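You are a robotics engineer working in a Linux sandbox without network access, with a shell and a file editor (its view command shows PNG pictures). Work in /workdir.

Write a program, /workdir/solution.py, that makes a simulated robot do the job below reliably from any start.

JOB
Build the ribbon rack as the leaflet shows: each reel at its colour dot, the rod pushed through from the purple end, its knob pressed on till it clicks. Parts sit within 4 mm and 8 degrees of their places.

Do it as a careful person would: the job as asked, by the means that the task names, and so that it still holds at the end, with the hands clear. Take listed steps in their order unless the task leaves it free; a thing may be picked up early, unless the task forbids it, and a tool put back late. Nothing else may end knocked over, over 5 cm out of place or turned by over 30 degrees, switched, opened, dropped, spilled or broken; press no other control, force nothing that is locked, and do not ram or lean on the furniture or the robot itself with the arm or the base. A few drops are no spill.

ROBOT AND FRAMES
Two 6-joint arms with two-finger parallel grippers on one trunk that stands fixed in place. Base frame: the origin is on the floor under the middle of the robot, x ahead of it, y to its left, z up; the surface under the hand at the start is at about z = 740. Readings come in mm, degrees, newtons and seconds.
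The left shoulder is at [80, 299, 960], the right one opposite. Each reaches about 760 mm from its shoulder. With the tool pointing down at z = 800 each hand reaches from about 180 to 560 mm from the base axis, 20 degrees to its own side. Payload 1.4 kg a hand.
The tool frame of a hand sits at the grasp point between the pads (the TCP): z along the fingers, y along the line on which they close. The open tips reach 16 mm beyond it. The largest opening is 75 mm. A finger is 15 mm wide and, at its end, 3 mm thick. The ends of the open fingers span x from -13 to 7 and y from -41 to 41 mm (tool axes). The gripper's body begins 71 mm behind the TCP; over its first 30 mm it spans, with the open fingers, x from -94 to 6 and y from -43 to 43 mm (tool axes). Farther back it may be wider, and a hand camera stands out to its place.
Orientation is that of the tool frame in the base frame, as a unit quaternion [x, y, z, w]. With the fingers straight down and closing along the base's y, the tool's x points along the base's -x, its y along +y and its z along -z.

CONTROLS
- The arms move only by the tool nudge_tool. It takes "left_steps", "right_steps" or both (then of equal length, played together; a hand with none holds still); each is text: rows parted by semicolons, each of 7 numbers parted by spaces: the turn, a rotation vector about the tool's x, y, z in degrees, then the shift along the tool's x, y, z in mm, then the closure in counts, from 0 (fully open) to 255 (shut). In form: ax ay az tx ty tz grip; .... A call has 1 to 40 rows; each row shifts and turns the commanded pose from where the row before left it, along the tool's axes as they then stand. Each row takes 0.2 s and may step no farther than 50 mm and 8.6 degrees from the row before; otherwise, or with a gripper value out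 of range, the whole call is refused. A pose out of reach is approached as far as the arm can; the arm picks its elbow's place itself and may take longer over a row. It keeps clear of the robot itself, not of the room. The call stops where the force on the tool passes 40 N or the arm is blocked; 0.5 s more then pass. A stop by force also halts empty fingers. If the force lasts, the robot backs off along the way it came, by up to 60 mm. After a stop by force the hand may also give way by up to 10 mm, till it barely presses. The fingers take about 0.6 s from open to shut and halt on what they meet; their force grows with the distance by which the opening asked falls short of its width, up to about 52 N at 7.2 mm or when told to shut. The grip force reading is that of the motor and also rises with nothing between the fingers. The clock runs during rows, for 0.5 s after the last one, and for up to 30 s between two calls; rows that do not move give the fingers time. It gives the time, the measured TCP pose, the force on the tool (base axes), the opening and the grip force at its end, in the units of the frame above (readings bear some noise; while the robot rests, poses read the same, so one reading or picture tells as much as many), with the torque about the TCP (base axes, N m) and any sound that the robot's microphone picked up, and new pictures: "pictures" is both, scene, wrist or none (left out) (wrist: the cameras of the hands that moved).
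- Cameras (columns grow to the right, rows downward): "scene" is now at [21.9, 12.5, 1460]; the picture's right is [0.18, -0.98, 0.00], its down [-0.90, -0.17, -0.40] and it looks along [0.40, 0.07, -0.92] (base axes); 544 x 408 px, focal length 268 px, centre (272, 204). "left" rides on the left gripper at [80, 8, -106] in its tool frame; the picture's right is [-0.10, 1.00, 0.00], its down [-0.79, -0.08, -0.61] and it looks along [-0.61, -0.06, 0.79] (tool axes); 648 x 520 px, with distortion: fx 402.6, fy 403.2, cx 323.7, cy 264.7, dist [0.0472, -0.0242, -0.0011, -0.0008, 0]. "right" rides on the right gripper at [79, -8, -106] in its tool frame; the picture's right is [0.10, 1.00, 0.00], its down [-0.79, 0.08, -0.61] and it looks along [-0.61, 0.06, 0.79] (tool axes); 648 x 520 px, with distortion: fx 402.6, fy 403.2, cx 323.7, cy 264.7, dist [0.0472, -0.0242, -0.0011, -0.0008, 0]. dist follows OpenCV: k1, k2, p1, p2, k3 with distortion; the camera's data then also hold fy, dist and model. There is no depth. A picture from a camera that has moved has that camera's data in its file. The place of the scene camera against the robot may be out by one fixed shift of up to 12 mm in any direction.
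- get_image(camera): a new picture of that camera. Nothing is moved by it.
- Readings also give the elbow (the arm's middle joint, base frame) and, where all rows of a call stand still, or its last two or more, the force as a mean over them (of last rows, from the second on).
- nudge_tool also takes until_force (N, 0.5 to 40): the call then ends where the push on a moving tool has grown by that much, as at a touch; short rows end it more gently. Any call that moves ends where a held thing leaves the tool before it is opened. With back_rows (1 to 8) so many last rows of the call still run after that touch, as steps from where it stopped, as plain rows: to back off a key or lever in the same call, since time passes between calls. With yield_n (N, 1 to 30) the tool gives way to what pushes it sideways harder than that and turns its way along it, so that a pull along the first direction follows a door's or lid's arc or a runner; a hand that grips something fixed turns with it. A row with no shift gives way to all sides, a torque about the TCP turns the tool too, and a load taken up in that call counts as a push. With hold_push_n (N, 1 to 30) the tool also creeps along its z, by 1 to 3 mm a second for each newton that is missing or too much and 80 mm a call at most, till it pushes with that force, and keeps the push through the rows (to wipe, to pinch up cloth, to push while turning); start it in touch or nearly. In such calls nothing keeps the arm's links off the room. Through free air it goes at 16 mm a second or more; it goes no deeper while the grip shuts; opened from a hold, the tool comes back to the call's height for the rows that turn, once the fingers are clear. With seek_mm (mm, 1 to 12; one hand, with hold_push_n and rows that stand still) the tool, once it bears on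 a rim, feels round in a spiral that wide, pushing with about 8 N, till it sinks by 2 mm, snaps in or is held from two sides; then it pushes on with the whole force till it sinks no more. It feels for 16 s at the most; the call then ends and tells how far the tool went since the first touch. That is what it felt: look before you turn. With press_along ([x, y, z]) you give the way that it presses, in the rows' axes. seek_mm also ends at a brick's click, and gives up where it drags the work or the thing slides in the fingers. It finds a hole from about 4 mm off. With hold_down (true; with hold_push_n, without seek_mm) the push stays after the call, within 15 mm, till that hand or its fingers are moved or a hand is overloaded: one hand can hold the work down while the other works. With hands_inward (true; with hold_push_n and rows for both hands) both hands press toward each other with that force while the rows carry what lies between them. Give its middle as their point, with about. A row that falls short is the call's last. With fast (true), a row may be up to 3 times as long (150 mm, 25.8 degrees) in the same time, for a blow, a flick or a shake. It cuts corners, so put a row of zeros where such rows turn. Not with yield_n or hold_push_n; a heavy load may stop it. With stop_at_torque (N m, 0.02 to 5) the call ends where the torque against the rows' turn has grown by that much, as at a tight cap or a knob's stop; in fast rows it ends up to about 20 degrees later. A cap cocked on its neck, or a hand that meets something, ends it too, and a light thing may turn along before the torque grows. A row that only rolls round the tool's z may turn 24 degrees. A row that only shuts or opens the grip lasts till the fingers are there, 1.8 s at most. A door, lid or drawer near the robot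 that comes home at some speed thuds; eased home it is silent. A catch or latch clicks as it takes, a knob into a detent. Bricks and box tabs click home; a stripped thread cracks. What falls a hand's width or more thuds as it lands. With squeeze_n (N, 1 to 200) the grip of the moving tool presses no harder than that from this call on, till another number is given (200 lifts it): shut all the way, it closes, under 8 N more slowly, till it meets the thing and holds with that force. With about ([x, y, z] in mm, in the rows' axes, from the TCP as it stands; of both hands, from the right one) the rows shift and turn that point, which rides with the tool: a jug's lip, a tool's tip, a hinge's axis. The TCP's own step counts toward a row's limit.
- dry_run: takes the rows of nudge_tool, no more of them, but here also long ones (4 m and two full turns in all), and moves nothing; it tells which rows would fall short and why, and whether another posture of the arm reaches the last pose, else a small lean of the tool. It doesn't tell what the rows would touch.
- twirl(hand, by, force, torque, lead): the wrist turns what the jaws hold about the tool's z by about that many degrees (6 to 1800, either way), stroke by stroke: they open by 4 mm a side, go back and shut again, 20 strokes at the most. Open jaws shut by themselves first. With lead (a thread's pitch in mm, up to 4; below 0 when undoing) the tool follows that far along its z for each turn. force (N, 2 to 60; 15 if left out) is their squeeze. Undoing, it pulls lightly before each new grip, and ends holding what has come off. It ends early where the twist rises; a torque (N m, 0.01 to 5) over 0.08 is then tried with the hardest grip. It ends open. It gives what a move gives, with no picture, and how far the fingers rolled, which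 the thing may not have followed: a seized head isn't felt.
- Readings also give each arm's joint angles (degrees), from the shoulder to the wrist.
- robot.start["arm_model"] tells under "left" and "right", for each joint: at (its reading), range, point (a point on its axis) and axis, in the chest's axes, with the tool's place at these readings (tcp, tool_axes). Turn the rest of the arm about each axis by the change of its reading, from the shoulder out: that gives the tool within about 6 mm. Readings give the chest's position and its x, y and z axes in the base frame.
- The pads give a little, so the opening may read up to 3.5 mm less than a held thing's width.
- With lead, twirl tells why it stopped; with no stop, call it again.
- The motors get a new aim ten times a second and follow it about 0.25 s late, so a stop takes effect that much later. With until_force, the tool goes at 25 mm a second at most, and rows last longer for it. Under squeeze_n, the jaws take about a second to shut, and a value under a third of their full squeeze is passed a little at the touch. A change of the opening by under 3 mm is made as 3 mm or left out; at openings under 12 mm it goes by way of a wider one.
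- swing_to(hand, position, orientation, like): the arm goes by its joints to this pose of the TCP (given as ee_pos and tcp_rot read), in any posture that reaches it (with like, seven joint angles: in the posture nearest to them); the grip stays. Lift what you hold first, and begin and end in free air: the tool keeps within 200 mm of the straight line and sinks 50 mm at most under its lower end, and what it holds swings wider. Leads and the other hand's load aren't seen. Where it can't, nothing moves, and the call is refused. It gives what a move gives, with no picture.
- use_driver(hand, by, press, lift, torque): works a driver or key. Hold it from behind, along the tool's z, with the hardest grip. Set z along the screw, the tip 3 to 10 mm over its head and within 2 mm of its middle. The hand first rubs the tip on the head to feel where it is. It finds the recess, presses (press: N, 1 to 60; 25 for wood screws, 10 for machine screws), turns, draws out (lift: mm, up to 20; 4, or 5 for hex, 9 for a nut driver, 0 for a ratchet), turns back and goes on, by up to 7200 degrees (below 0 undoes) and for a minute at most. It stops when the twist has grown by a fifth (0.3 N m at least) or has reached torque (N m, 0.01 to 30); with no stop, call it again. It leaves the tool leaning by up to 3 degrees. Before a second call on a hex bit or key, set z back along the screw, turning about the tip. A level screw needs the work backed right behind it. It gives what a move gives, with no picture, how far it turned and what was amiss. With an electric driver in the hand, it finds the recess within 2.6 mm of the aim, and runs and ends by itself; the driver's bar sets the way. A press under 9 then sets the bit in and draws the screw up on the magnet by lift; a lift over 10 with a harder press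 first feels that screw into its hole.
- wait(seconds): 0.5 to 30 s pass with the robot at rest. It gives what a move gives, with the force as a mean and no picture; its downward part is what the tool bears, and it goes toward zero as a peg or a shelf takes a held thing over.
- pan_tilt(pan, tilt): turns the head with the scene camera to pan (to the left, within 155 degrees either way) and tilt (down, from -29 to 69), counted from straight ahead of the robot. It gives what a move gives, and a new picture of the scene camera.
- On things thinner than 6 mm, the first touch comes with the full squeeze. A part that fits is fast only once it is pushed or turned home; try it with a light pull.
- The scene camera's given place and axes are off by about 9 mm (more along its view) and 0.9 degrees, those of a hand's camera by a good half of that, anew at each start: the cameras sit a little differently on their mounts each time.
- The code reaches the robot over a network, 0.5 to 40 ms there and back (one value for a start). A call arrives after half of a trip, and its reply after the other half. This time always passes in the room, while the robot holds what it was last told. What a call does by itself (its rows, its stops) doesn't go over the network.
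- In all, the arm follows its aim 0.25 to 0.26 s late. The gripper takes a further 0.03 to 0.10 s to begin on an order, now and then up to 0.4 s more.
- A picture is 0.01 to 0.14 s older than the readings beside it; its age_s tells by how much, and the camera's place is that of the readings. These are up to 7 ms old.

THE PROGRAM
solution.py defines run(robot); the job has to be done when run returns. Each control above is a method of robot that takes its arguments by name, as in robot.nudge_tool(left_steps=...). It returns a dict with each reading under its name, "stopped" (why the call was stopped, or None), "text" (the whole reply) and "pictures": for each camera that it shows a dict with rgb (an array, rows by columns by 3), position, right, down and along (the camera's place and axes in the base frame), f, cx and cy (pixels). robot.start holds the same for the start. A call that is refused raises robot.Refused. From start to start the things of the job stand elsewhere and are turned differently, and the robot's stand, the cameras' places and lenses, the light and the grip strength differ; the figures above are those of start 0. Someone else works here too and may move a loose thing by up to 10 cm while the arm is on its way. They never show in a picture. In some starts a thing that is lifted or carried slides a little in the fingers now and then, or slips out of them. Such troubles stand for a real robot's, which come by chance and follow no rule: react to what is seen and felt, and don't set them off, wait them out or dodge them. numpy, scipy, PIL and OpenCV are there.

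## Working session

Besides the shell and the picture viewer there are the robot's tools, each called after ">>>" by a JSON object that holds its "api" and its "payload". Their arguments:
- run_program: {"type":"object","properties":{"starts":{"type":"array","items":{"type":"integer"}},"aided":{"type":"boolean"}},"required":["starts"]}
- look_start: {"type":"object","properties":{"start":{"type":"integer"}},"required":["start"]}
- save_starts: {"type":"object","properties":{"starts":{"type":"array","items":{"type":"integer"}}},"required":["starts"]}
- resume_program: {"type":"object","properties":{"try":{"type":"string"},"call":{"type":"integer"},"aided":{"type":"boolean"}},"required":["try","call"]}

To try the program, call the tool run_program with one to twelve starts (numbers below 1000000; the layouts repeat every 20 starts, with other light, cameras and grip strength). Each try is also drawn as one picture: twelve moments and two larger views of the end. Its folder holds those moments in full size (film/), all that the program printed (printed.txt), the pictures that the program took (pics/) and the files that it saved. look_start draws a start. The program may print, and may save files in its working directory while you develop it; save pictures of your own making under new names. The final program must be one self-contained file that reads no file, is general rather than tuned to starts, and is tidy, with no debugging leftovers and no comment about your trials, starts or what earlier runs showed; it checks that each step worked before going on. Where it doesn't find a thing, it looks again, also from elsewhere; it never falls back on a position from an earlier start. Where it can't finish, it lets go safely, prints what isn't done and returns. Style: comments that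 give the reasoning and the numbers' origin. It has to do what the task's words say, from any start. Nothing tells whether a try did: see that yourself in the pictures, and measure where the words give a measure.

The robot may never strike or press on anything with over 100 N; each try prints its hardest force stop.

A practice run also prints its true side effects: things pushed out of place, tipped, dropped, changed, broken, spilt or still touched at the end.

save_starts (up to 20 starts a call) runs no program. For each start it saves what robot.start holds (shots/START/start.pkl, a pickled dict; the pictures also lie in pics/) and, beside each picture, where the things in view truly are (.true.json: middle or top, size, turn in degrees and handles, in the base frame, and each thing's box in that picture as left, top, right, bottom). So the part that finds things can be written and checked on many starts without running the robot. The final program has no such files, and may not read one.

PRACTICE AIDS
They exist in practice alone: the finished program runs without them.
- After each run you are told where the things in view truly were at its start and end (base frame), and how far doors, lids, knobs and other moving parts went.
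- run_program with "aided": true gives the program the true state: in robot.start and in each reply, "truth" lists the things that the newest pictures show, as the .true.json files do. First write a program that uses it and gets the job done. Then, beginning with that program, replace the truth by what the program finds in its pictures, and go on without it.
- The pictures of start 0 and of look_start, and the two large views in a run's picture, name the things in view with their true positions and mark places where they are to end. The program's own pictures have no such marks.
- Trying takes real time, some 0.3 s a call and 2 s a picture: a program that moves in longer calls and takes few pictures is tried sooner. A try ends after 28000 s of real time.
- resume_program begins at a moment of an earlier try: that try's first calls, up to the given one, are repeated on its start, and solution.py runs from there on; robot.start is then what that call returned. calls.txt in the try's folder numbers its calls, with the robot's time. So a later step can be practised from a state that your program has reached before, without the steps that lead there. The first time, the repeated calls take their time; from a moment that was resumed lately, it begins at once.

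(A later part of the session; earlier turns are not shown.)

```bash
cd /workdir; cat dev/src/7_job.py | head -330
```

```text
# ---------------------------------------------------------------- the job

SLOT_ORDER = 0, 5, 1, 2, 3, 4      # the leaflet has the end plates go in before the dividers
LEAN = 35            # for rod and knob: the fingers' sloping edge then stands clear of the end plates
ROD_HOME = -4.2      # the rod's middle along the rack when its head is at the end plate
KNOB_HALF = 11       # half the knob's length


def slot_pose(slot):
    return shift(AXIS_X, SLOT_Y[slot], 0)


def both_ways(T):
    """Plates and reels are the same on both faces. The pose that faces left comes first."""
    return sorted([T, T @ turn(180 * Z)], key=lambda T: -T[1, 1])[:1 + (abs(T[1, 1]) < .6)]


class Job(Hands):
    """The leaflet's steps. Goals are poses in the base's frame."""

    def check_grip(self, arm, views, pivot):
        """Finds the part in the fingers. It can only have slid along them or turned between them;
        beyond 7 mm or 15 degrees it would hardly be held any more."""
        kind, T = arm.part.kind, arm.pose() @ arm.grip
        sights = [(view, kind.shape) for view in views]
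        closing = abs(arm.grip[1, :3]).argmax()
        free = [axis for axis in range(3) if axis != closing]
        spin = 0 if kind.round and kind is not ROD else 1      # a reel's turn, or the knob's, doesn't show
        E = np.eye(3)
        poses = np.array([T @ shift(pivot + a * E[free[0]] + b * E[free[1]]) @ turn(c * E[closing]) @ shift(-pivot)
                          for a, b, c in grid((7, 1), (7, 1), (4, .25) if kind is ROD else (15 * spin, 3))])
        spread = np.full(6, .2)
        spread[free], spread[3 + closing] = 5, 5 if spin else .01
        if kind is ROD:
            spread[[2, 5]] = 2, .7
        if kind in (ROD, KNOB):      # seen from behind, their length tells little
            spread[1] = .7
        at = shift(pivot)
        about = [(view, placed(shape, inv(at))) for view, shape in sights]
        stayed = Fit(about, T @ at, np.minimum(spread, 1.5), (4, 3, 2))
        slid = Fit(about, best_of(sights, T, poses) @ at, spread, (4, 3, 2), T @ at)
        fit = slid if slid.count > 1.1 * stayed.count else stayed
        log('  grip', kind.name, six(inv(T @ at) @ fit.pose), fit.count, round(fit.share, 2), 'SLID' if fit is slid else '', stayed.count)
        if fit.share < .4:
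            raise Trouble(f'the {kind.name} is not to be made out in the fingers')
        arm.grip = inv(arm.pose()) @ fit.pose @ inv(at)

    def on_rack(self, arm, goal):
        """The held part's pose against its goal on the rack."""
        return gap(inv(self.base) @ arm.pose() @ arm.grip, goal)

    def shows(self, view, part):
        """Whether a view has this part at its place on the rack, within the job's 4 mm."""
        base = view and self.base_in(view)
        if base is None:
            return False
        fit = Fit([(view, part.kind.seen(part.pose)[0])], base @ part.pose, (1.5, 2, 2, 1.5, .5, 1.5), (4, 3, 2))
        log('  left', part.kind.name, gap(inv(base) @ fit.pose, part.pose), fit.count, round(fit.share, 2))
        return fit.share > .3 and norm(gap(inv(base) @ fit.pose, part.pose)[:3]) < 4

    def check_built(self, arm, parts, view):
        """Parts that have been let go have to show at their places, in this view or else from two other sides."""
        for part in parts:
            target = self.place(part)[:3, 3]
            if not (self.shows(view, part)
                    or any(self.shows(self.view_from(arm, target, yaw, 10, 260), part) for yaw in (0, 50))):
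                self.built.remove(part)
                self.lost_at, self.unchecked = target, []
                raise Trouble(f'the {part.kind.name} has not stayed in its place')
        self.unchecked = []

    # -- plates and reels

    def lower_in(self, arm, goal, entry, tip, tries):
        """Lowers the held part to its goal on the rack; entry mm above it, it may catch on a rim.
        Friction holds a tip where it lands, and the wrist is too soft to drag it along. So the
        part is tapped down by the shoulder alone, which leaves the other joints where they were
        set, and is lifted and aimed anew, by each of tries, until it sinks in. True if it has."""
        point, rim_at = apply(arm.grip, tip), entry

        def tool(*p):
            return self.base @ shift(p) @ goal @ inv(arm.grip)

        def height():
            return self.on_rack(arm, goal)[2] - rim_at

        def stroke(mm):
            arm.turn_joints(np.eye(6)[SHOULDER] * mm / sink[2], 3, mm < 0)

        def come_down():
            """Straight down from over the rails, which stand 9 mm high beside the slots."""
            arm.move(tool(0, 0, entry + 16), step=8)
            self.see_base(arm)
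            arm.settle(tool(0, 0, entry + 14), point, within=(1.5, 3, 1.5), tries=3)
            arm.move(tool(0, 0, entry + 5), step=4)

        self.travel(arm, tool(0, 0, entry + 16))
        come_down()
        for dx, dy in tries:
            self.see_base(arm)
            sink = arm.jacobian(point)[:3, SHOULDER]
            way = sink / sink[2]
            arm.settle(shift(4.5 * way) @ tool(dx, dy, rim_at), point, unit(way), (.5, 1.8, (1.3, 1.3, .8)), 12)
            log('  aimed', (dx, dy), self.on_rack(arm, goal)[:3] - [0, 0, rim_at] - way * height(), round(height(), 1), self.on_rack(arm, goal)[3:], arm.read('wrist_force'))
            if height() > 7.5 and arm.read('wrist_force')[2] > 2.5:      # it stands on a rail
                come_down()
                continue
            # Aimed 9 mm below the rim, the soft arm presses with a few newtons.
            stroke(-9 - height())
            if height() > -4 and arm.read('wrist_force')[2] < 3:
                stroke(-12)
            log('  tap', self.on_rack(arm, goal)[:3] - [0, 0, entry], arm.read('wrist_force'))
            # It may have landed on the rim, which tells how high that is. The plates' tops, which
            # a reel lands on, are round and may take it 4 mm lower.
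            if height() > (-4.5 if arm.part.kind.round else -2.5):
                rim_at = (rim_at + entry + np.clip(height() + rim_at - entry + 1, -1, 3)) / 2
                stroke(4 - height())
                continue
            for extra, slack in (6, 3.5), (14, 5.5):      # home, gently and then firmly
                x, y = self.on_rack(arm, goal)[:2]
                arm.move(tool(x / 2, y / 2, -extra), step=4, pressing=True)
                self.see_base(arm)
                log('  home', self.on_rack(arm, goal), arm.read('wrist_force'))
                x, y, z = self.on_rack(arm, goal)[:3]
                if z < slack and np.hypot(x, y) < 8:      # the soft wrist may be bent by some millimetres
                    return True
                if z > 12:      # caught so high up, a firmer push won't help
                    break
            arm.move(shift(0, 0, 5 - height()) @ arm.pose(), step=4)
        arm.move(shift(0, 0, 16) @ arm.pose(), step=4)
        return False

    def leave(self, arm, goal, spare):
        """Lets go of a part at its goal; the fingers open by no more than its neighbours allow."""
        part = arm.part
        part.pose = goal
        self.built.append(part)
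        self.unchecked = [part]
        self.let_go(arm, spare)
        arm.move(shift(0, 0, 32) @ arm.pose(), step=10)
        arm.set_opening(FULL_OPENING)
        self.check_built(arm, [part], arm.look())

    def in_slot(self, slot):
        return next((part for part in self.built if np.allclose(part.pose, slot_pose(slot))), None)

    def on_axis(self, kind):
        return next((part for part in self.built if part.kind is kind), None)

    def free_slots(self, kind, arm):
        """Empty slots for this kind of plate, the nearest to the arm first."""
        slots = SLOT_ORDER[:2] if kind is END_PLATE else SLOT_ORDER[2:]
        return [slot for slot in slots if not self.in_slot(slot)][::arm.sign]

    def take_plate(self, kind, slot):
        """Takes a plate by its faces, pitched no more than reach needs, with 4 degrees to spare should it
        turn in the fingers. If that is over 25 degrees, it is taken for a nearer slot instead, and
        waits there for the other hand. Gives the arm that holds it."""
        def grasp(pitch):      # the pads then lie just under the hole
            return shift(0, 0, 32) @ hand_down(pitch=pitch)

        def first_of(source, options):
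            for arm, target, most in options:
                pitch = self.least_pitch(arm, lambda pitch: [
                    shift(0, 0, up) @ T for up in (0, 72)       # where it sits, and carried over the others
                    for T in (source @ grasp(pitch), self.base @ slot_pose(target) @ grasp(pitch - 4))], most)
                if pitch is not None:
                    return Plan(arm, source, grasp(pitch), 12, (0, 25, 45))
            return None

        def planner(part):
            arm = self.nearer(part.middle())
            options = [(arm, slot, 25), (arm, self.free_slots(kind, arm)[0], 40)]
            return kind.stands(part.pose) and self.with_room(kind, (first_of(T, options) for T in both_ways(part.pose)))

        log('PLATE', slot)
        waiting = next(filter(None, map(self.in_slot, SLOT_ORDER[SLOT_ORDER.index(slot):])), None)
        if waiting is None:
            return self.fetch(kind, planner)
        arm = self.nearer((self.base @ slot_pose(slot))[:3, 3])
        plan = first_of(self.place(waiting), [(arm, slot, 40), (self.other(arm), slot, 40)])
        if plan is None:
            raise OutOfReach(arm)
        self.take(waiting, plan)
        return plan.arm

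    def check_plate(self, arm):
        """Edge-on, the hand's own camera can't tell how far forward the plate sits; the other one can.
        The plate is held just beyond the base's end, so that both have the base in view as well."""
        other, spot = self.other(arm), self.base @ shift(-30, 118 * arm.sign, 45)
        self.park(other)
        self.travel(arm, spot @ inv(arm.grip))
        side = self.view_from(other, spot[:3, 3], 85, 22, 380, 33)
        own = self.see_base(arm)
        base = side and self.base_in(side)
        if base is None:
            raise Trouble(f'the {other.side} camera does not make out the base')
        side.pose = self.base @ inv(base) @ side.pose
        self.check_grip(arm, [own, side], AXIS_Z * Z)
        self.park(other)

    def set_plate(self, arm, slot):
        """Sets the held plate in its slot or, if this arm doesn't reach that, in one where it waits for the other."""
        kind = arm.part.kind
        for reach in .6, 1, 1.5:      # a slot has 0.5 mm to spare, so the aims lie about that far apart
            self.check_plate(arm)
            goals = [slot_pose(each) for each in [slot] + self.free_slots(kind, arm)]
            goal = max(goals, key=lambda goal: min(5, *(
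                arm.room(self.base @ shift(0, 0, up) @ goal @ inv(arm.grip)) for up in (0, 72))))
            tries = reach * np.array([(0, 0), (0, 0), (-1, 0), (1, 0), (0, .5), (0, -.5)])
            if self.lower_in(arm, goal, TAB, -TAB * Z, tries):
                self.leave(arm, goal, 6)
                return
        raise Trouble(f'the {kind.name} does not go in')

    def fit_plate(self, slot):
        for _ in range(3):      # it may have to wait in another slot first
            self.set_plate(self.holder() or self.take_plate(DIVIDER if 0 < slot < 5 else END_PLATE, slot), slot)
            if self.in_slot(slot):
                return
        raise Trouble('neither arm reaches the slot')

    def fit_reel(self, colour):
        """A reel is taken by its faces, with the tips 13 mm over its middle, so that they end above
        the plates. About its axis the hand may stand at any pitch."""
        kind, grasp = REELS[colour], shift(0, 0, 29) @ hand_down()

        def pitched(arm, T):
            pitch = self.least_pitch(
                arm, lambda pitch: [shift(0, 0, up) @ T @ turn(-pitch * Y) @ grasp for up in (0, 62)], 45)
            return None if pitch is None else T @ turn(-pitch * Y)

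        def planner(part):
            arm = self.nearer(part.middle())
            poses = (pitched(arm, rolled(T)) for T in both_ways(part.pose) if abs(T[2, 1]) < .3)
            plans = (Plan(arm, T, grasp, 8, (0, -20 * arm.sign, 45)) for T in poses if T is not None)
            return self.with_room(kind, plans)

        log('REEL', colour)
        arm = self.holder() or self.fetch(kind, planner)
        goal = pitched(arm, self.base @ shift(AXIS_X, DOT_Y[colour], 27))      # its radius
        if goal is None:
            raise OutOfReach(arm)
        goal = inv(self.base) @ goal
        self.travel(arm, self.aloft(arm, self.base @ goal @ grasp))
        self.check_grip(arm, [arm.look()], np.zeros(3))
        # The plates top out at 40 mm, and leave it 1.5 mm on either side.
        if not self.lower_in(arm, goal, 38, np.zeros(3), [(0, 0), (0, -1), (0, 1), (0, 0), (0, -2), (0, 2)]):
            raise Trouble(f'the {colour} reel does not go in')
        self.leave(arm, goal, 3)

    # -- the rod

    def take_round(self, arm, kind, y):
        """Takes rod or knob across its axis at y, with the camera behind it and the fingers clear of the board."""
        aspect = hand_down(-90 * arm.sign, LEAN)

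        def planner(part):
            if part.pose[1, 1] < .5 or abs(part.pose[2, 1]) > .25:      # turned by over 60 degrees, or not level
                return None
            level = rolled(part.pose)
            pitch = self.least_pitch(arm, lambda pitch: [
                shift(0, 0, up) @ level @ turn(-pitch * Y) @ shift(0, y, 8) @ aspect for up in (0, 60)], 45, 2)
            if pitch is None:
                return None
            T = level @ turn(-pitch * Y)
            lowest = apply(T @ shift(0, y, 0) @ aspect, np.vstack(hand_hulls(22)))[:, 2].min()
            axis = apply(T, y * Y)[2]
            depth = 5.3 if axis < BOARD_Z + 14.5 else 9     # on the board, the tips have to stay over its rails
            up = np.clip((axis - depth - lowest) / np.cos(np.radians(pitch)), 8, 14)
            return self.with_room(kind, [Plan(arm, T, shift(0, y, up) @ aspect, 5, (0, 10 * arm.sign, 35))])

        self.fetch(kind, planner, arm)

    def axis_goal(self, arm, y, travel):
        """The pose on the rack's axis at y, rolled so that the arm reaches it and travel mm before."""
        def goal(pitch):
            return shift(AXIS_X, y, AXIS_Z) @ turn(-pitch * Y)
        pitch = self.least_pitch(arm, lambda pitch: [
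            self.base @ shift(0, arm.sign * back, 0) @ goal(pitch) @ inv(arm.grip) for back in (0, travel)], 45, 10)
        if pitch is None:
            raise OutOfReach(arm)
        return goal(pitch)

    def watch_rack(self):
        """The left camera's view along the rack, from beyond the red end. From this low, the rod's end
        will stand before the end plate."""
        view = self.view_from(self.left, apply(self.base, [0, 40, 20]), 60, 18, 330, 30)
        if view is None:
            raise OutOfReach(self.left)
        self.stood = self.base_in(view)
        return view

    def follow_base(self):
        """About 4 N push the whole rack along. The left camera stands still, and sees that best."""
        view = self.left.look()
        stands = self.base_in(view)
        if stands is not None:
            self.base = self.base if self.stood is None else stands @ inv(self.stood) @ self.base
            self.stood = stands
        return view

    def enter_rod(self, arm, goal):
        """Gets the rod's end into the purple end plate, whose hole leaves it 1.6 mm all round."""
        entry = SLOT_Y[5] - END_PLATE.width / 2 - STUB_TIP - ROD_HOME

        def tool(y, x=0, z=0):
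            return self.base @ shift(x, entry + y, z) @ goal @ inv(arm.grip)

        def look_at_rod():      # it turns about the middle of its head, and does so whenever its end is stubbed
            self.check_grip(arm, [arm.look()], -93 * Y)
            return apply(arm.grip, STUB_TIP * Y)

        self.travel(arm, tool(-30))
        self.watch_rack()
        point = look_at_rod()
        arm.way_out = tool(-20)
        for dx, dz in [(0, 0), (0, 0), (0, 1.5), (0, -1.5), (1.5, 0), (-1.5, 0)] * 2:
            for _ in range(2):
                self.see_base(arm, END_ON)
                arm.settle(tool(-10, dx, dz), point, self.base[:3, 1], (.6, 2, .7), 8)
            log('  aimed', six(inv(self.base @ shift(0, entry, 0) @ goal @ shift(0, STUB_TIP, 0)) @ arm.pose() @ arm.grip @ shift(0, STUB_TIP, 0)))
            for y in 3, 16:
                arm.steer(tool(y, dx, dz), point, self.base[:3, 1], (.6, 2, 1.5), 3, True)
                log('  in', self.on_rack(arm, goal) - [0, entry, 0, 0, 0, 0], arm.read('wrist_force'))
            self.follow_base()
            self.see_base(arm, END_ON)
            log('  entered', self.on_rack(arm, goal) - [0, entry, 0, 0, 0, 0])
            if self.on_rack(arm, goal)[1] > entry + 10:
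                return
```

```bash
cd /workdir; cat dev/src/7_job.py | tail -n +331
```

```text
            arm.move(tool(-14), step=5)
            point = look_at_rod()
        raise Trouble('the rod does not go in')

    def push_rod(self, arm, goal):
        """Pushes the rod on, 15 mm at a time, till the other hand's camera has its end stand out."""
        def tool(y):
            return self.base @ shift(aside[0], y, aside[2]) @ goal @ inv(arm.grip)

        def depth():
            return self.on_rack(arm, goal)[1]

        began, aside, catches = self.base, Z, 0
        for _ in range(40):
            was = depth()
            arm.move(tool(min(was + 15, 5)), step=5, pressing=True)
            force = arm.read('wrist_force') @ self.base[:3, :3]
            view = self.follow_base()
            base = self.base_in(arm.look(), END_ON)
            if base is not None and norm(gap(base, self.base)) < 4:     # near the end, the hand hides the base
                self.base = base
            log('  rod', self.on_rack(arm, goal), force, aside, gap(self.base, began)[:3])
            # The holes guide the rod, so the hand gives way to them: 2 N stand for about 1 mm.
            aside = np.clip(.8 * aside + .2 * Z + .5 * (force - np.clip(force, -.7, .7)), -3, 3)
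            if depth() > -6 and self.stands_out(view):
                return
            if norm(gap(self.base, began)[:3]) > 20:      # it only pushes the rack before it
                break
            if force[1] < -2.5 or depth() < was + 4:
                # A push bends the leaning wrist down, which jams the rod: draw back, and come again.
                arm.move(tool(depth() - 6), step=3)
                catches += 1
                if catches % 2 == 0 and depth() > -60:      # from here on, the rod lies level by itself
                    self.reseat(arm, shift(0, depth(), 0) @ goal)
        raise Trouble('the rod does not go through')

    def stands_out(self, view):
        """Whether the rod's thin end shows beyond the red end plate, within 4 mm of its place."""
        def tip(eye):      # it shows against the dark plate
            P, along, outward, _ = ROD.shape(eye)
            return tuple(column[P[:, 1] > STUB_TIP - 9] for column in (P, along, outward, np.full(len(P), BRIGHT)))

        base = self.base_in(view)
        if base is None:
            return False
        home = base @ shift(AXIS_X, ROD_HOME, AXIS_Z - .5)      # it lies on the bottom of its holes
        guess = best_of([(view, tip)], home, np.array([home @ shift(x, y - 3, 0) for x, y in grid((3, .5), (6, .5))]))
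        fit = Fit([(view, tip)], guess, (1, 4, .3, .01, .01, .01), (2, 2))
        log('  stub', six(inv(home) @ fit.pose), fit.count, fit.share)
        return fit.share > .55 and (inv(home) @ fit.pose)[1, 3] > -4

    def reseat(self, arm, lies, T=None):
        """Lets rod or knob come to rest on the rack, and takes it again as it lies; from T, if that is given."""
        arm.relax()
        arm.set_opening(arm.part.kind.width + 8)
        if T is not None:
            arm.settle(T)
        arm.set_opening(0)
        if not arm.holds():
            raise Trouble(f'the {arm.part.kind.name} has dropped')
        arm.grip = inv(arm.pose()) @ self.base @ lies

    def thread_rod(self):
        """The purple end is the right arm's. It keeps hold of the rod, to back it against the knob."""
        arm, other = self.right, self.left
        log('ROD')
        if arm.part is None:
            self.park(arm)
            self.check_built(other, list(map(self.on_axis, REELS.values())), self.watch_rack())
            self.take_round(arm, ROD, ROD_GRIP)
        self.park(other)
        goal = self.axis_goal(arm, ROD_HOME, 215)      # from 30 mm before the first hole
        self.enter_rod(arm, goal)
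        self.push_rod(arm, goal)
        self.reseat(arm, goal)
        arm.way_out, arm.part.pose = None, goal
        self.built.append(arm.part)
        self.see_base(other)
        arm.grip = inv(arm.pose()) @ self.base @ goal

    # -- the knob

    def hold_rod(self, rod):
        """Takes the threaded rod's head again."""
        arm, grasp = self.right, shift(0, ROD_GRIP, 8) @ hand_down(90, LEAN)
        arm.set_opening(ROD.width + 10)
        self.travel(arm, self.place(rod) @ shift(0, -25, 35) @ grasp)
        self.see_base(arm, END_ON)
        self.grip(arm, rod, grasp, 5, ROD.width)

    def rod_off_home(self):
        """The held rod may give way along its holes, and the knob's goal with it."""
        arm = self.right
        return (inv(self.base) @ arm.pose() @ arm.grip)[1, 3] - ROD_HOME if arm.part else 0

    def knob_short(self, goal):
        return self.on_rack(self.left, goal)[1] - self.rod_off_home()

    def squeeze(self, goal, limit):
        """Both hands press towards each other along the rod, harder step by step, until it clicks.
        The wrists would bend by over 10 degrees under that force, so each motor is aimed ahead by
        what its share of the load costs it, and by what it has still given way.
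        Gives how far short of home the knob was at 4 N; beyond limit it doesn't press on."""
        way, knob_arm = self.base[:3, 1], self.left
        rest = {arm: arm.q() for arm in self.arms}
        extra = {arm: np.zeros(6) for arm in self.arms}
        short = 0
        for force in range(2, 22, 2):      # it clicks at about 14 N, and over 20 N it slides in the fingers
            aims, gone = {}, {arm: gap(arm.pose(), arm.pose(rest[arm]))[:3] @ way for arm in self.arms}
            for arm in self.arms:
                J = arm.jacobian(arm.grip[:3, 3])
                along = np.linalg.solve(J, np.r_[way, 0, 0, 0])
                held = rest[arm] + along * (gone[arm] - gone[self.other(arm)]) / 2
                extra[arm] += .5 * (held - arm.q())
                lead = np.degrees(J[:3].T @ way) / 1000 * -arm.sign * force / STIFFNESS
                aim = held + arm.band[:, 0] + lead + extra[arm]
                aims[arm] = [arm.aim + (aim - arm.aim) * s for s in (1 / 3, 2 / 3, 1, 1)]
            if force > 14 and not self.allows(aims):      # so far ahead, the two hands' aims would meet
                break
            try:
                self.play(aims, True)
            except Trouble:      # even after a stop, the hands have to ease off
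                break
            log('  press', force, round(self.knob_short(goal), 1), *[x for a in self.arms for x in (a.read('wrist_force'), gap(a.pose(), a.pose(rest[a])))])
            if self.clicked:
                break
            if force == 4:
                # By now the hands read 5 mm past home if the rod's end has found the hole, and
                # 7 mm short of it if it bears on the rim, where a harder push would skid off.
                short = self.knob_short(goal)
                if short > limit:
                    break
                knob = knob_arm.pose(rest[knob_arm]) @ knob_arm.grip
                straight = shift(knob[:3, 3]) @ turn(np.degrees(np.cross(knob[:3, 1], way))) @ frame(knob[:3, :3])
                rest[knob_arm] = knob_arm.solve(straight @ inv(knob_arm.grip), rest[knob_arm])[0]
        # Both ease off together, or one would push the rack away.
        eased = {arm: arm.lead([arm.q()])[0] for arm in self.arms}
        n = int(max(abs(arm.aim - eased[arm]).max() for arm in self.arms) / 1.5) + 1
        self.play({arm: [arm.aim + (eased[arm] - arm.aim) * (i + 1) / n for i in range(n)] for arm in self.arms}, True)
        return short

    def comes_off(self, goal):
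        """Draws the knob back. If it is wedged on the rod, the other hand gives way instead."""
        was = self.knob_short(goal)
        self.left.move(shift(14 * self.base[:3, 1]) @ self.left.pose(), step=4, pressing=True)
        log('  drawn', was, self.knob_short(goal), self.left.read('wrist_force'))
        return self.knob_short(goal) > was + 7

    def press_home(self, goal):
        """After a push: goes on till the knob has clicked or is off the rod again, as a hand that rose with it
        wedged would lift the whole rack. Let go, it hangs loose on the rod, drooping by 0 to 12 degrees."""
        arm = self.left
        for _ in range(4):
            if self.clicked or arm.holds() and self.comes_off(goal):
                return
            self.right.relax()
            hangs = shift(goal[:3, 3] + (4 + self.rod_off_home()) * Y)
            roll = frame(goal[:3, :3])
            self.reseat(arm, hangs @ turn(-6 * X) @ roll, self.base @ hangs @ roll @ inv(arm.grip))
            self.squeeze(goal, np.inf)
        if not self.clicked:
            self.step_back(arm)
            raise Trouble('the knob sticks on the rod')

    def press_knob(self):
        arm, back = self.left, self.right
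        log('KNOB')
        rod = self.on_axis(ROD)
        if arm.part is None:
            self.take_round(arm, KNOB, 3)
        goal = self.axis_goal(arm, ROD_HOME + STUB_TIP, 45)

        def tool(y, x=0, z=0):
            return self.base @ shift(x, y + self.rod_off_home(), z) @ goal @ inv(arm.grip)

        self.travel(arm, max(tool(45, -75), tool(45, 75), key=arm.room))    # dark wood shows best against the mat
        self.check_grip(arm, [arm.look()], np.zeros(3))
        self.travel(arm, tool(40))
        if back.part is None:
            self.hold_rod(rod)
        self.see_base(arm, END_ON)
        point = apply(arm.grip, -KNOB_HALF * Y)
        arm.way_out, self.clicked = tool(25), False
        # The hole has 0.9 mm to spare. A touch bends the leaning wrist down, so the aim is 1 mm high,
        # and further tries go round that. A try that gets 5.5 mm deeper than another is in the hole.
        farthest = 0
        for n, (dx, dz) in enumerate([(0, 1), (0, 2.2), (1.4, 1), (0, -.4), (-1.4, 1), (1.4, 2.4), (-1.4, 2.4),
                                      (1.4, -.8), (-1.4, -.8), (0, -2)]):
            arm.move(tool(KNOB_HALF + 8, dx, dz), step=5)
            for _ in range(2):
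                self.see_base(arm, END_ON)
                arm.settle(tool(KNOB_HALF + 6, dx, dz), point, self.base[:3, 1], (.5, 2, .9), 8)
            log('  aimed', self.on_rack(arm, goal), self.on_rack(back, rod.pose))
            for y in KNOB_HALF - 2, 3:
                arm.steer(tool(y, dx, dz), point, self.base[:3, 1], (.5, 2, 1.), 2, True)
                log('  touched', self.on_rack(arm, goal), arm.read('wrist_force'), back.read('wrist_force'))
            limit = max(1.5 + n / 4, farthest - 5.5)
            short = self.squeeze(goal, limit)
            self.press_home(goal)
            if self.clicked or short <= limit:
                break
            farthest = max(farthest, short)
        if not self.clicked:
            self.awkward = True      # how it sits in the fingers by now doesn't show from behind
            raise Trouble('the knob does not click')
        log('  eased', self.on_rack(arm, goal), self.on_rack(back, rod.pose))
        knob = arm.part
        arm.way_out, knob.pose = None, goal
        self.built.append(knob)
        self.unchecked = [knob]
        self.park(back)
        self.step_back(arm)
        self.check_built(arm, [knob], arm.look())

    # -- the whole job

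    def recover(self):
        """Gets both hands clear after a trouble, keeps what they still hold, and finds the base anew."""
        self.note(self.robot.wait(seconds=1))
        for arm in self.arms:
            if arm.part is not None and not arm.holds():
                self.lost_at, self.astray, arm.part = arm.pose()[:3, 3], arm.part not in self.built, None
            if arm.way_out is not None:
                way_out, arm.way_out = arm.way_out, None
                arm.move(way_out, step=5)
            if arm.part in self.unchecked:
                self.step_back(arm)
            if arm.part is None:      # low down there is no room to open wide
                arm.set_opening(arm.width() + 8)
            if arm.part not in self.built:
                self.rise(arm)
            if arm.part is None:
                arm.set_opening(FULL_OPENING)
        looker = self.right if self.right.part is not None and self.right.part.kind is not ROD else self.left
        self.base = self.search_base(looker, self.base_in)
        self.check_built(looker, self.unchecked, None)
        carrier = next((arm for arm in self.arms if arm.part is not None and arm.part not in self.built), None)
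        if carrier and (self.awkward or self.astray):
            self.awkward = False
            self.lay_down(carrier)
        elif self.astray:
            self.survey(np.r_[self.lost_at[:2], BOARD_Z])

    def to_do(self):
        """The steps that are left, in the leaflet's order: a name, a method and its arguments."""
        plates = [(f'the plate in slot {slot + 1}', self.fit_plate, slot)
                  for slot in SLOT_ORDER if not self.in_slot(slot)]
        others = [(REELS[colour], self.fit_reel, colour) for colour in reversed(DOT_Y)]
        others += [(ROD, self.thread_rod), (KNOB, self.press_knob)]
        return plates + [(f'the {kind.name}', *step) for kind, *step in others if not self.on_axis(kind)]

    def build(self):
        """A step may fail seven times. If a part has failed twice, it is moved to bare mat and taken anew."""
        troubles, troubled = collections.Counter(), False
        while troubled or self.to_do():
            try:
                if troubled:
                    self.recover()
                else:
                    name, step, *args = self.to_do()[0]
                    self.awkward &= name in troubles
                    step(*args)
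                troubled = False
            except Trouble as trouble:
                log('TROUBLE', trouble)
                troubles[name] += 1
                if troubles[name] == 8:
                    raise
                troubled = True
                self.awkward |= troubles[name] in (2, 5)

    def clear_hands(self):
        """Sets down what the hands still hold, where it was taken, and parks them."""
        for arm in self.arms:
            try:
                if arm.way_out is not None:
                    arm.move(arm.way_out, step=5)
                if arm.holds() and arm.part not in self.built:
                    self.park(self.other(arm))
                    self.travel(arm, shift(0, 0, 2) @ arm.part.pose @ inv(arm.grip))
                    self.let_go(arm, 5)
                self.park(arm)
            except Trouble as trouble:
                print(f'The {arm.side} hand could not be cleared: {trouble}.')


def run(robot):
    job = Job(robot)
    try:
        job.get_ready()
        job.build()
        outcome = 'The rack is built.'
    except Exception as trouble:      # whatever has stopped the job, the hands have to let go safely
        log(__import__('traceback').format_exc())
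        outcome = f'Stopped: {trouble}. Not done: ' + ', '.join(step[0] for step in job.to_do())
    job.clear_hands()
    print(outcome)
```

```bash
cd /workdir; cat dev/src/4_arm.py
```

```text
# ---------------------------------------------------------------- arms

class Trouble(Exception):
    """A step could not be done."""


class OutOfReach(Trouble):
    def __init__(self, arm):
        super().__init__(f'the {arm.side} arm does not reach there')


JOINTS = [0, 1, 3, 4, 5, 6]      # the third of the seven readings is no joint
SHOULDER, ELBOW, WRIST = 1, 2, 3
JOINT_SETS = np.array([[n >> j & 1 for j in range(6)] for n in range(1, 64)], bool)

# The joints' traits, from the shoulder to the wrist. They are measured by setting aims against
# joint readings, and joint readings against the poses that the hand cameras see.
# Degrees by which a motor trails its aim before it moves: friction against the soft servo.
LAG = np.array([.28, .95, .5, .4, .45, .42])
# Half the backlash beyond the encoder, in the two joints that no weight holds to one side.
PLAY = np.array([.16, 0, 0, 0, .16, 0])
# A joint that moves at all sticks and slips, and ends about this many degrees off its aim.
SCATTER = np.array([.13, .25, .22, .2, .18, .15])
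# Degrees by which a link sags beyond its encoder, per mm that a degree of its joint lowers the tool.
SAG = np.array([0, .17, .13, 0, 0, 0])
# N m per degree between aim and motor, from the force readings in touch.
STIFFNESS = np.array([1.4, 1.4, 1.4, .175, .175, .175])

# Front edge and top of the deck that the arms stand on; a hand's camera has to stay off it.
DECK_X, DECK_Z = 160, 860
FULL_OPENING = 75


class Arm:
    """An arm that is told true poses. Its joint readings are out by fixed offsets and its frame
    by a fixed shift; Cell.calibrate finds both. It is steered in joint space, where friction
    and backlash can be made up for."""

    def __init__(self, cell, side):
        self.cell, self.robot, self.side = cell, cell.robot, side
        self.sign = 1 if side == 'left' else -1
        start = cell.reading
        model = start['arm_model'][side]
        chest = frame(np.array(start['chest axes'], float).T, start['chest position'])
        self.zero = np.array(model['at'], float)[JOINTS]
        self.limits = np.array(model['range'], float)[JOINTS]
        self.points = apply(chest, np.array(model['point'])[JOINTS])
        self.axes = unit(np.array(model['axis'])[JOINTS] @ chest[:3, :3].T)
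        self.tool = chest @ frame(Rotation.from_matrix(np.array(model['tool_axes']).T).as_matrix(),
                                  model['tcp'])
        self.offsets, self.moved = np.zeros(6), np.zeros(3)
        self.mount = np.eye(4)               # the camera in the tool frame
        self.gains = np.ones(3)              # what takes out its colour cast
        self.aim = self.motors()             # what the motors were last told
        self.slack = np.zeros(6)             # where the links stand within their backlash
        self.band = np.c_[np.zeros(6), LAG]  # middle and half width of each joint's dead band
        self.doubt = np.array([np.diag([.4, lag / 4]) ** 2 for lag in LAG])     # their covariances
        self.closure = 0
        self.part = self.grip = None         # what the hand holds, and its pose in the tool frame
        self.span = 0                        # the opening at which it was taken
        self.failed = []                     # tool poses at which a fallen part was not to be had
        self.way_out = None                  # where to back off to, while it can't go straight up

    def read(self, name):
        return np.array(self.cell.reading[f'{self.side}_{name}'], float)

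    def width(self):
        return float(self.read('gripper_width'))

    def chain(self, q):
        """Tool pose and Jacobian (per degree) at the joint angles q."""
        T, axes, points = np.eye(4), np.zeros((6, 3)), np.zeros((6, 3))
        for i in range(6):
            axes[i], points[i] = T[:3, :3] @ self.axes[i], apply(T, self.points[i])
            R = cv2.Rodrigues(self.axes[i] * np.radians(q[i] - self.zero[i]))[0]
            T = T @ frame(R, self.points[i] - R @ self.points[i])
        T = T @ self.tool
        return T, np.vstack([np.radians(np.cross(axes, T[:3, 3] - points)).T, axes.T])

    def unchain(self, T, q):
        """Joint angles near q for a tool pose, and by how much they miss it."""
        for _ in range(30):
            now, J = self.chain(q)
            miss = gap(T, now)
            if norm(miss) < .005:
                break
            step = np.linalg.solve(J.T @ J + 1e-3 * np.eye(6), J.T @ miss)
            q = q + step * min(1, 20 / abs(step).max())
        return q, norm(miss)

    def read_pose(self):
        """The tool's pose as the robot reads it."""
        return frame(Rotation.from_quat(self.read('tcp_rot')).as_matrix(), self.read('ee_pos'))

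    def motors(self):
        """The motors' angles. They are read to 0.1 degrees; the pose reading refines them."""
        q = self.read('joint angles')[JOINTS]
        T, J = self.chain(q)
        rounding = np.repeat([.1, .06], 3)      # of a place with one decimal and a quaternion with three
        A, miss = J / rounding[:, None], gap(self.read_pose(), T) / rounding
        return q + np.linalg.solve(A.T @ A + np.eye(6) / .05 ** 2, A.T @ miss)

    def q(self):
        return self.motors() + self.slack

    def bend(self, q):
        """By how much the links stand off the angles q."""
        return self.offsets - SAG * self.chain(q)[1][2]

    def pose(self, q=None):
        """The tool's true pose, now or at the joint angles q."""
        q = self.q() if q is None else q
        return shift(self.moved) @ self.chain(q + self.bend(q))[0]

    def solve(self, T, q):
        """Like unchain, for a true pose."""
        for _ in range(2):
            bend = self.bend(q)
            q, miss = self.unchain(shift(-self.moved) @ T, q + bend)
            q = q - bend
        return q, miss

    def learn(self, sights):
        """Sets offsets and shift from pairs of joint angles and true tool poses. A sight is good to
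        about 0.7 mm and 0.15 degrees; offsets are a few degrees, and the shift is that of the first sight."""
        def misses(x):
            self.offsets, self.moved = x[:6], x[6:]
            out = [gap(self.pose(q), T) / [.7, .7, .7, .15, .15, .15] for q, T in sights]
            return np.r_[np.ravel(out), x / [4, 2.5, 2.5, 2.5, 2.5, 2.5, 40, 40, 15]]
        x = least_squares(misses, np.r_[self.offsets, self.moved], loss='soft_l1', f_scale=2).x
        self.offsets, self.moved = x[:6], x[6:]

    def room(self, T):
        """Degrees left to the nearest joint stop at T; below 0 if T is out of reach.
        An elbow within 22 degrees of straight counts as a stop, as the arm can't steer there.
        A wrist that is bent further than it reads halts early in the stretched arm: by up to 2.5 degrees
        for each degree of its offset, and the elbow by 1.5, as their lag behind the aims shows."""
        ahead = T[:3, 3] - self.points[0]
        heading = np.degrees(np.arctan2(ahead[1], ahead[0])) * self.axes[0, 2]
        q, miss = self.solve(T, np.array([heading, 45, 75, 55, 90, 0]))      # elbow up, hand down
        q[5] = (q[5] + 180) % 360 - 180
        camera = (self.chain(q)[0] @ self.mount)[:3, 3]
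        on_deck = camera[0] < DECK_X + 35 and camera[2] < DECK_Z + 30
        on_shoulder = norm((camera - self.points[0])[:2]) < 95 and 930 < camera[2] < 1040
        if miss > .1 or on_deck or on_shoulder:
            return -90
        bent = max(0, self.offsets[WRIST])
        return min((q - self.limits[:, 0]).min(), (self.limits[:, 1] - q).min(), q[ELBOW] - 22 - 1.5 * bent,
                   self.limits[WRIST, 1] - q[WRIST] - 2.5 * bent)

    def rows(self, aims):
        """The rows of nudge_tool that lead through these joint aims."""
        out, last = [], self.chain(self.aim)[0]
        for aim in aims:
            T = self.chain(aim)[0]
            step = six(inv(last) @ T)
            out.append(' '.join(f'{v:.4f}' for v in (*step[3:], *step[:3])) + f' {self.closure}')
            last = T
        return '; '.join(out)

    def backlash(self):
        """The wrist's play closes when the hand leans aside, as its weight then takes it up."""
        return PLAY * [1, 1, 1, 1, abs(self.read('joint angles')[5] - 90) < 12, 1]

    def played(self, before, aims, whole, pressing):
        """Brings aim, backlash and dead bands up to date after a call; whole tells if all rows ran."""
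        now, link, (middle, half) = self.motors(), before + self.slack, self.band.T
        path = [before]
        for aim in aims * whole:
            path.append(np.clip(path[-1], aim - middle - half, aim - middle + half))
        play = self.backlash()
        for motors in path + np.outer(np.linspace(0, 1, len(path) + 1)[1:], now - path[-1]):
            link = np.clip(link, motors - play, motors + play)
        self.slack = link - now
        # Rows are relative, so after a stop it isn't known where the aim has got to.
        self.aim = aims[-1] if whole else now + middle
        # A band's middle drifts with the posture; a Kalman filter follows it.
        self.doubt[:, 0, 0] += (.03 ** 2 + .002 * abs(now - before).max()) if whole else 1
        if whole and not pressing:
            # A joint that was dragged to the end shows one edge of its band, to about 0.2 degrees.
            # One that is 3 degrees off has been held up by more than friction.
            for j, trail in enumerate(self.aim - middle - path[-1]):
                seen = self.aim[j] - middle[j] - now[j]
                way = np.sign(trail if abs(trail) > .99 * half[j] else seen * (abs(seen) > 1.5 * half[j]))
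                if way and abs(seen - way * half[j]) < 3:
                    H = np.array([1, way])
                    gain = self.doubt[j] @ H / (H @ self.doubt[j] @ H + .2 ** 2)
                    self.band[j] += gain * (seen - way * half[j])
                    self.doubt[j] -= np.outer(gain, H @ self.doubt[j])

    def in_steps(self, aims):
        """These aims, with more between them where a row would pass its 50 mm or 8.6 degrees.
        No joint gets more than that either, or it would overshoot."""
        out = []
        for last, aim in zip([self.aim] + aims, aims):
            step = gap(self.chain(aim)[0], self.chain(last)[0])
            n = int(max(norm(step[:3]) / 45, norm(step[3:]) / 8, abs(aim - last).max() / 8.6)) + 1
            out += [last + (aim - last) * (i + 1) / n for i in range(n)]
        return out

    def send(self, aims, pressing=False):
        self.cell.play({self: self.in_steps(aims)}, pressing)

    def lead(self, targets):
        """Aims for the joint angles given. A joint that is to move is aimed ahead by its lag and
        backlash; one that is to stay is aimed at the middle of its band, where friction holds it."""
        (middle, half), link, motors = self.band.T, self.q(), self.motors()
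        aim, aims = motors + middle, []
        for target in targets:
            way = np.sign(target - link) * (abs(target - link) > .06)
            aim = np.where(way != 0, target + middle + way * (half + self.backlash()), aim)
            link = np.where(way != 0, target, link)
            aims.append(aim)
        return aims

    def jacobian(self, point):
        """How a point of the tool frame moves and turns per degree of each joint."""
        T, J = self.chain(self.q() + self.bend(self.q()))
        return np.vstack([J[:3] + np.radians(np.cross(J[3:].T, T[:3, :3] @ point)).T, J[3:]])

    def steer(self, T, point, way, within=(.5, 2., .9), rows=1, pressing=False):
        """One small step of the tool's point towards where T has it, by the set of joints that
        is likely to end nearest. within is what may be left: across way, along it, and in degrees.
        True if the point is there already."""
        across, along, degrees = within
        W = np.diag(1 / np.r_[1, 1, 1, np.ones(3) * degrees])
        W[:3, :3] = (np.eye(3) - np.outer(way, way)) / across + np.outer(way, way) / along
        A, miss = W @ self.jacobian(point), W @ gap(T @ shift(point), self.pose() @ shift(point))
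        if max(norm(miss[:3]), norm(miss[3:])) < 1.2:
            return True
        steps = [np.linalg.solve((A * on).T @ (A * on) + .05 * np.eye(6), (A * on).T @ miss)
                 for on in JOINT_SETS]
        step = min(steps, key=lambda d: norm(A @ d - miss) ** 2 + np.sum((A * SCATTER * (d != 0)) ** 2))
        self.turn_joints(step, max(rows, int(abs(step).max() / 2) + 1), pressing)
        return False

    def turn_joints(self, step, rows, pressing=False):
        q = self.q()
        aims = self.lead([q + step * (i + 1) / rows for i in range(rows)])
        self.send(aims + aims[-1:], pressing)

    def settle(self, T, point=(0, 0, 0), way=Z, within=(.5, 2., .9), tries=5):
        for _ in range(tries):
            if self.steer(T, np.array(point), way, within):
                break

    def relax(self):
        """Stops pressing, without moving."""
        rest = self.lead([self.q()])[0]
        rows = int(abs(rest - self.aim).max() / 1.5) + 1
        self.send([self.aim + (rest - self.aim) * (i + 1) / rows for i in range(rows)], True)

    def plan(self, poses, step):
        """Joint angles along straight lines through the poses, at most step mm apart."""
        q = self.q()
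        last, targets = self.pose(q), []
        for T in poses:
            way = gap(T, last)
            n = int(np.ceil(max(norm(way[:3]) / step, norm(way[3:]) / min(5.5, step / 2), 1)))
            for i in range(n):
                q, miss = self.solve(between(last, T, (i + 1) / n), q)
                if miss > .1 or (q < self.limits[:, 0]).any() or (q > self.limits[:, 1]).any():
                    raise OutOfReach(self)
                targets.append(q)
            last = T
        return targets

    def move(self, *poses, step=30., pressing=False):
        aims = self.lead(self.plan(poses, step))
        self.send(aims + aims[-1:], pressing)

    def set_opening(self, opening):
        self.closure = int(round(255 * max(0, 1 - opening / FULL_OPENING)))
        self.send([self.aim] * 2, True)

    def holds(self):
        """Whether the shut fingers are still about as far apart as when they took the part."""
        return self.part is not None and self.closure == 255 and abs(self.width() - self.span) < 2 + self.span / 10

    def hulls(self):
        return [apply(self.pose(), hull) for hull in hand_hulls(self.width())]

    def pieces_at(self, opening):
        """The hand's convex pieces: the two fingers' ends first, then their roots, body, camera and wrist."""
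        hulls = hand_hulls(opening)
        body, wrist = box((6, -94), (-55, 55), (-71, -101)), box((0, -90), (-45, 45), (-100, -220))
        return hulls[0:4:2] + hulls[1:4:2] + [body, apply(self.mount, box((-22, 22), (-22, 22), (-25, 3))), wrist]

    def points_at(self, opening):
        """Points of the fingers' ends, and of all that lies behind them."""
        pieces = self.pieces_at(opening)
        return filled(pieces[:2]), filled(pieces[2:])

    def load(self):
        """The hulls of what the hand holds, in the tool frame."""
        return [apply(self.grip, hull) for hull in self.part.kind.hulls] if self.part else []

    def lowest(self, T):
        """The lowest point of fingers, load and camera, whose housing reaches 30 mm from its lens."""
        camera = (T @ self.mount)[2, 3] - 30
        return min(camera, apply(T, np.vstack(hand_hulls(self.width()) + self.load()))[:, 2].min())

    def look(self):
        """A picture of this hand's camera, with its true pose and both hands masked."""
        for _ in range(4):      # a picture is older than its readings, so the arm has to be at rest
            before = self.read_pose()
            view = View(self.cell.note(self.robot.get_image(camera=self.side))['pictures'][self.side], self.gains)
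            if norm(gap(self.read_pose(), before)) < .3:
                break
            log('  moving', gap(self.read_pose(), before))
            self.cell.note(self.robot.wait(seconds=.5))
        view.pose = self.pose() @ self.mount
        view.free = 1 - view.paint(self.hulls())
        return view.without(self.cell.other(self).hulls())

    def find_mount(self, picture):
        """The camera's true place on the hand, from the outline of the open fingers. The given place
        is off by some 5 mm and 0.5 degrees, and the search covers nearly three times that."""
        view, shape = View(picture), finger_shape(self.width())
        guess = best_shift([(view, shape)], self.read_pose(), (13, .8), (13, .8), (15, 1.5))
        fit = Fit([(view, shape)], guess, (5, 5, 5, .3, .3, .3), (5, 3, 2))
        self.mount = inv(fit.pose) @ view.pose
        return fit.share

    def balance(self, view, base):
        """Sets the gains so that the mat around the base shows in its own colour, within 15 %."""
        uv = view.project(base, [[x, y, -BASE_HEIGHT] for x, y in grid((110, 5), (150, 5)) if abs(x) > 70])
        mat = np.median(view.sample(uv[None, view.shows(uv)])[0], 0)
        self.gains *= np.exp([-.03 - redness(mat), 0, yellowness(mat) - .15]).clip(.85, 1.15)

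    def viewpoint(self, target, aspect, distance, below=23.):
        """The tool pose of the given aspect whose camera has the target at that distance,
        below degrees from the fingers' direction. Under 30 degrees it is clear of the fingers."""
        ray = np.array([-np.sin(np.radians(below)), 0, np.cos(np.radians(below))])
        return shift(target - apply(aspect, self.mount[:3, 3] + distance * ray)) @ aspect
```

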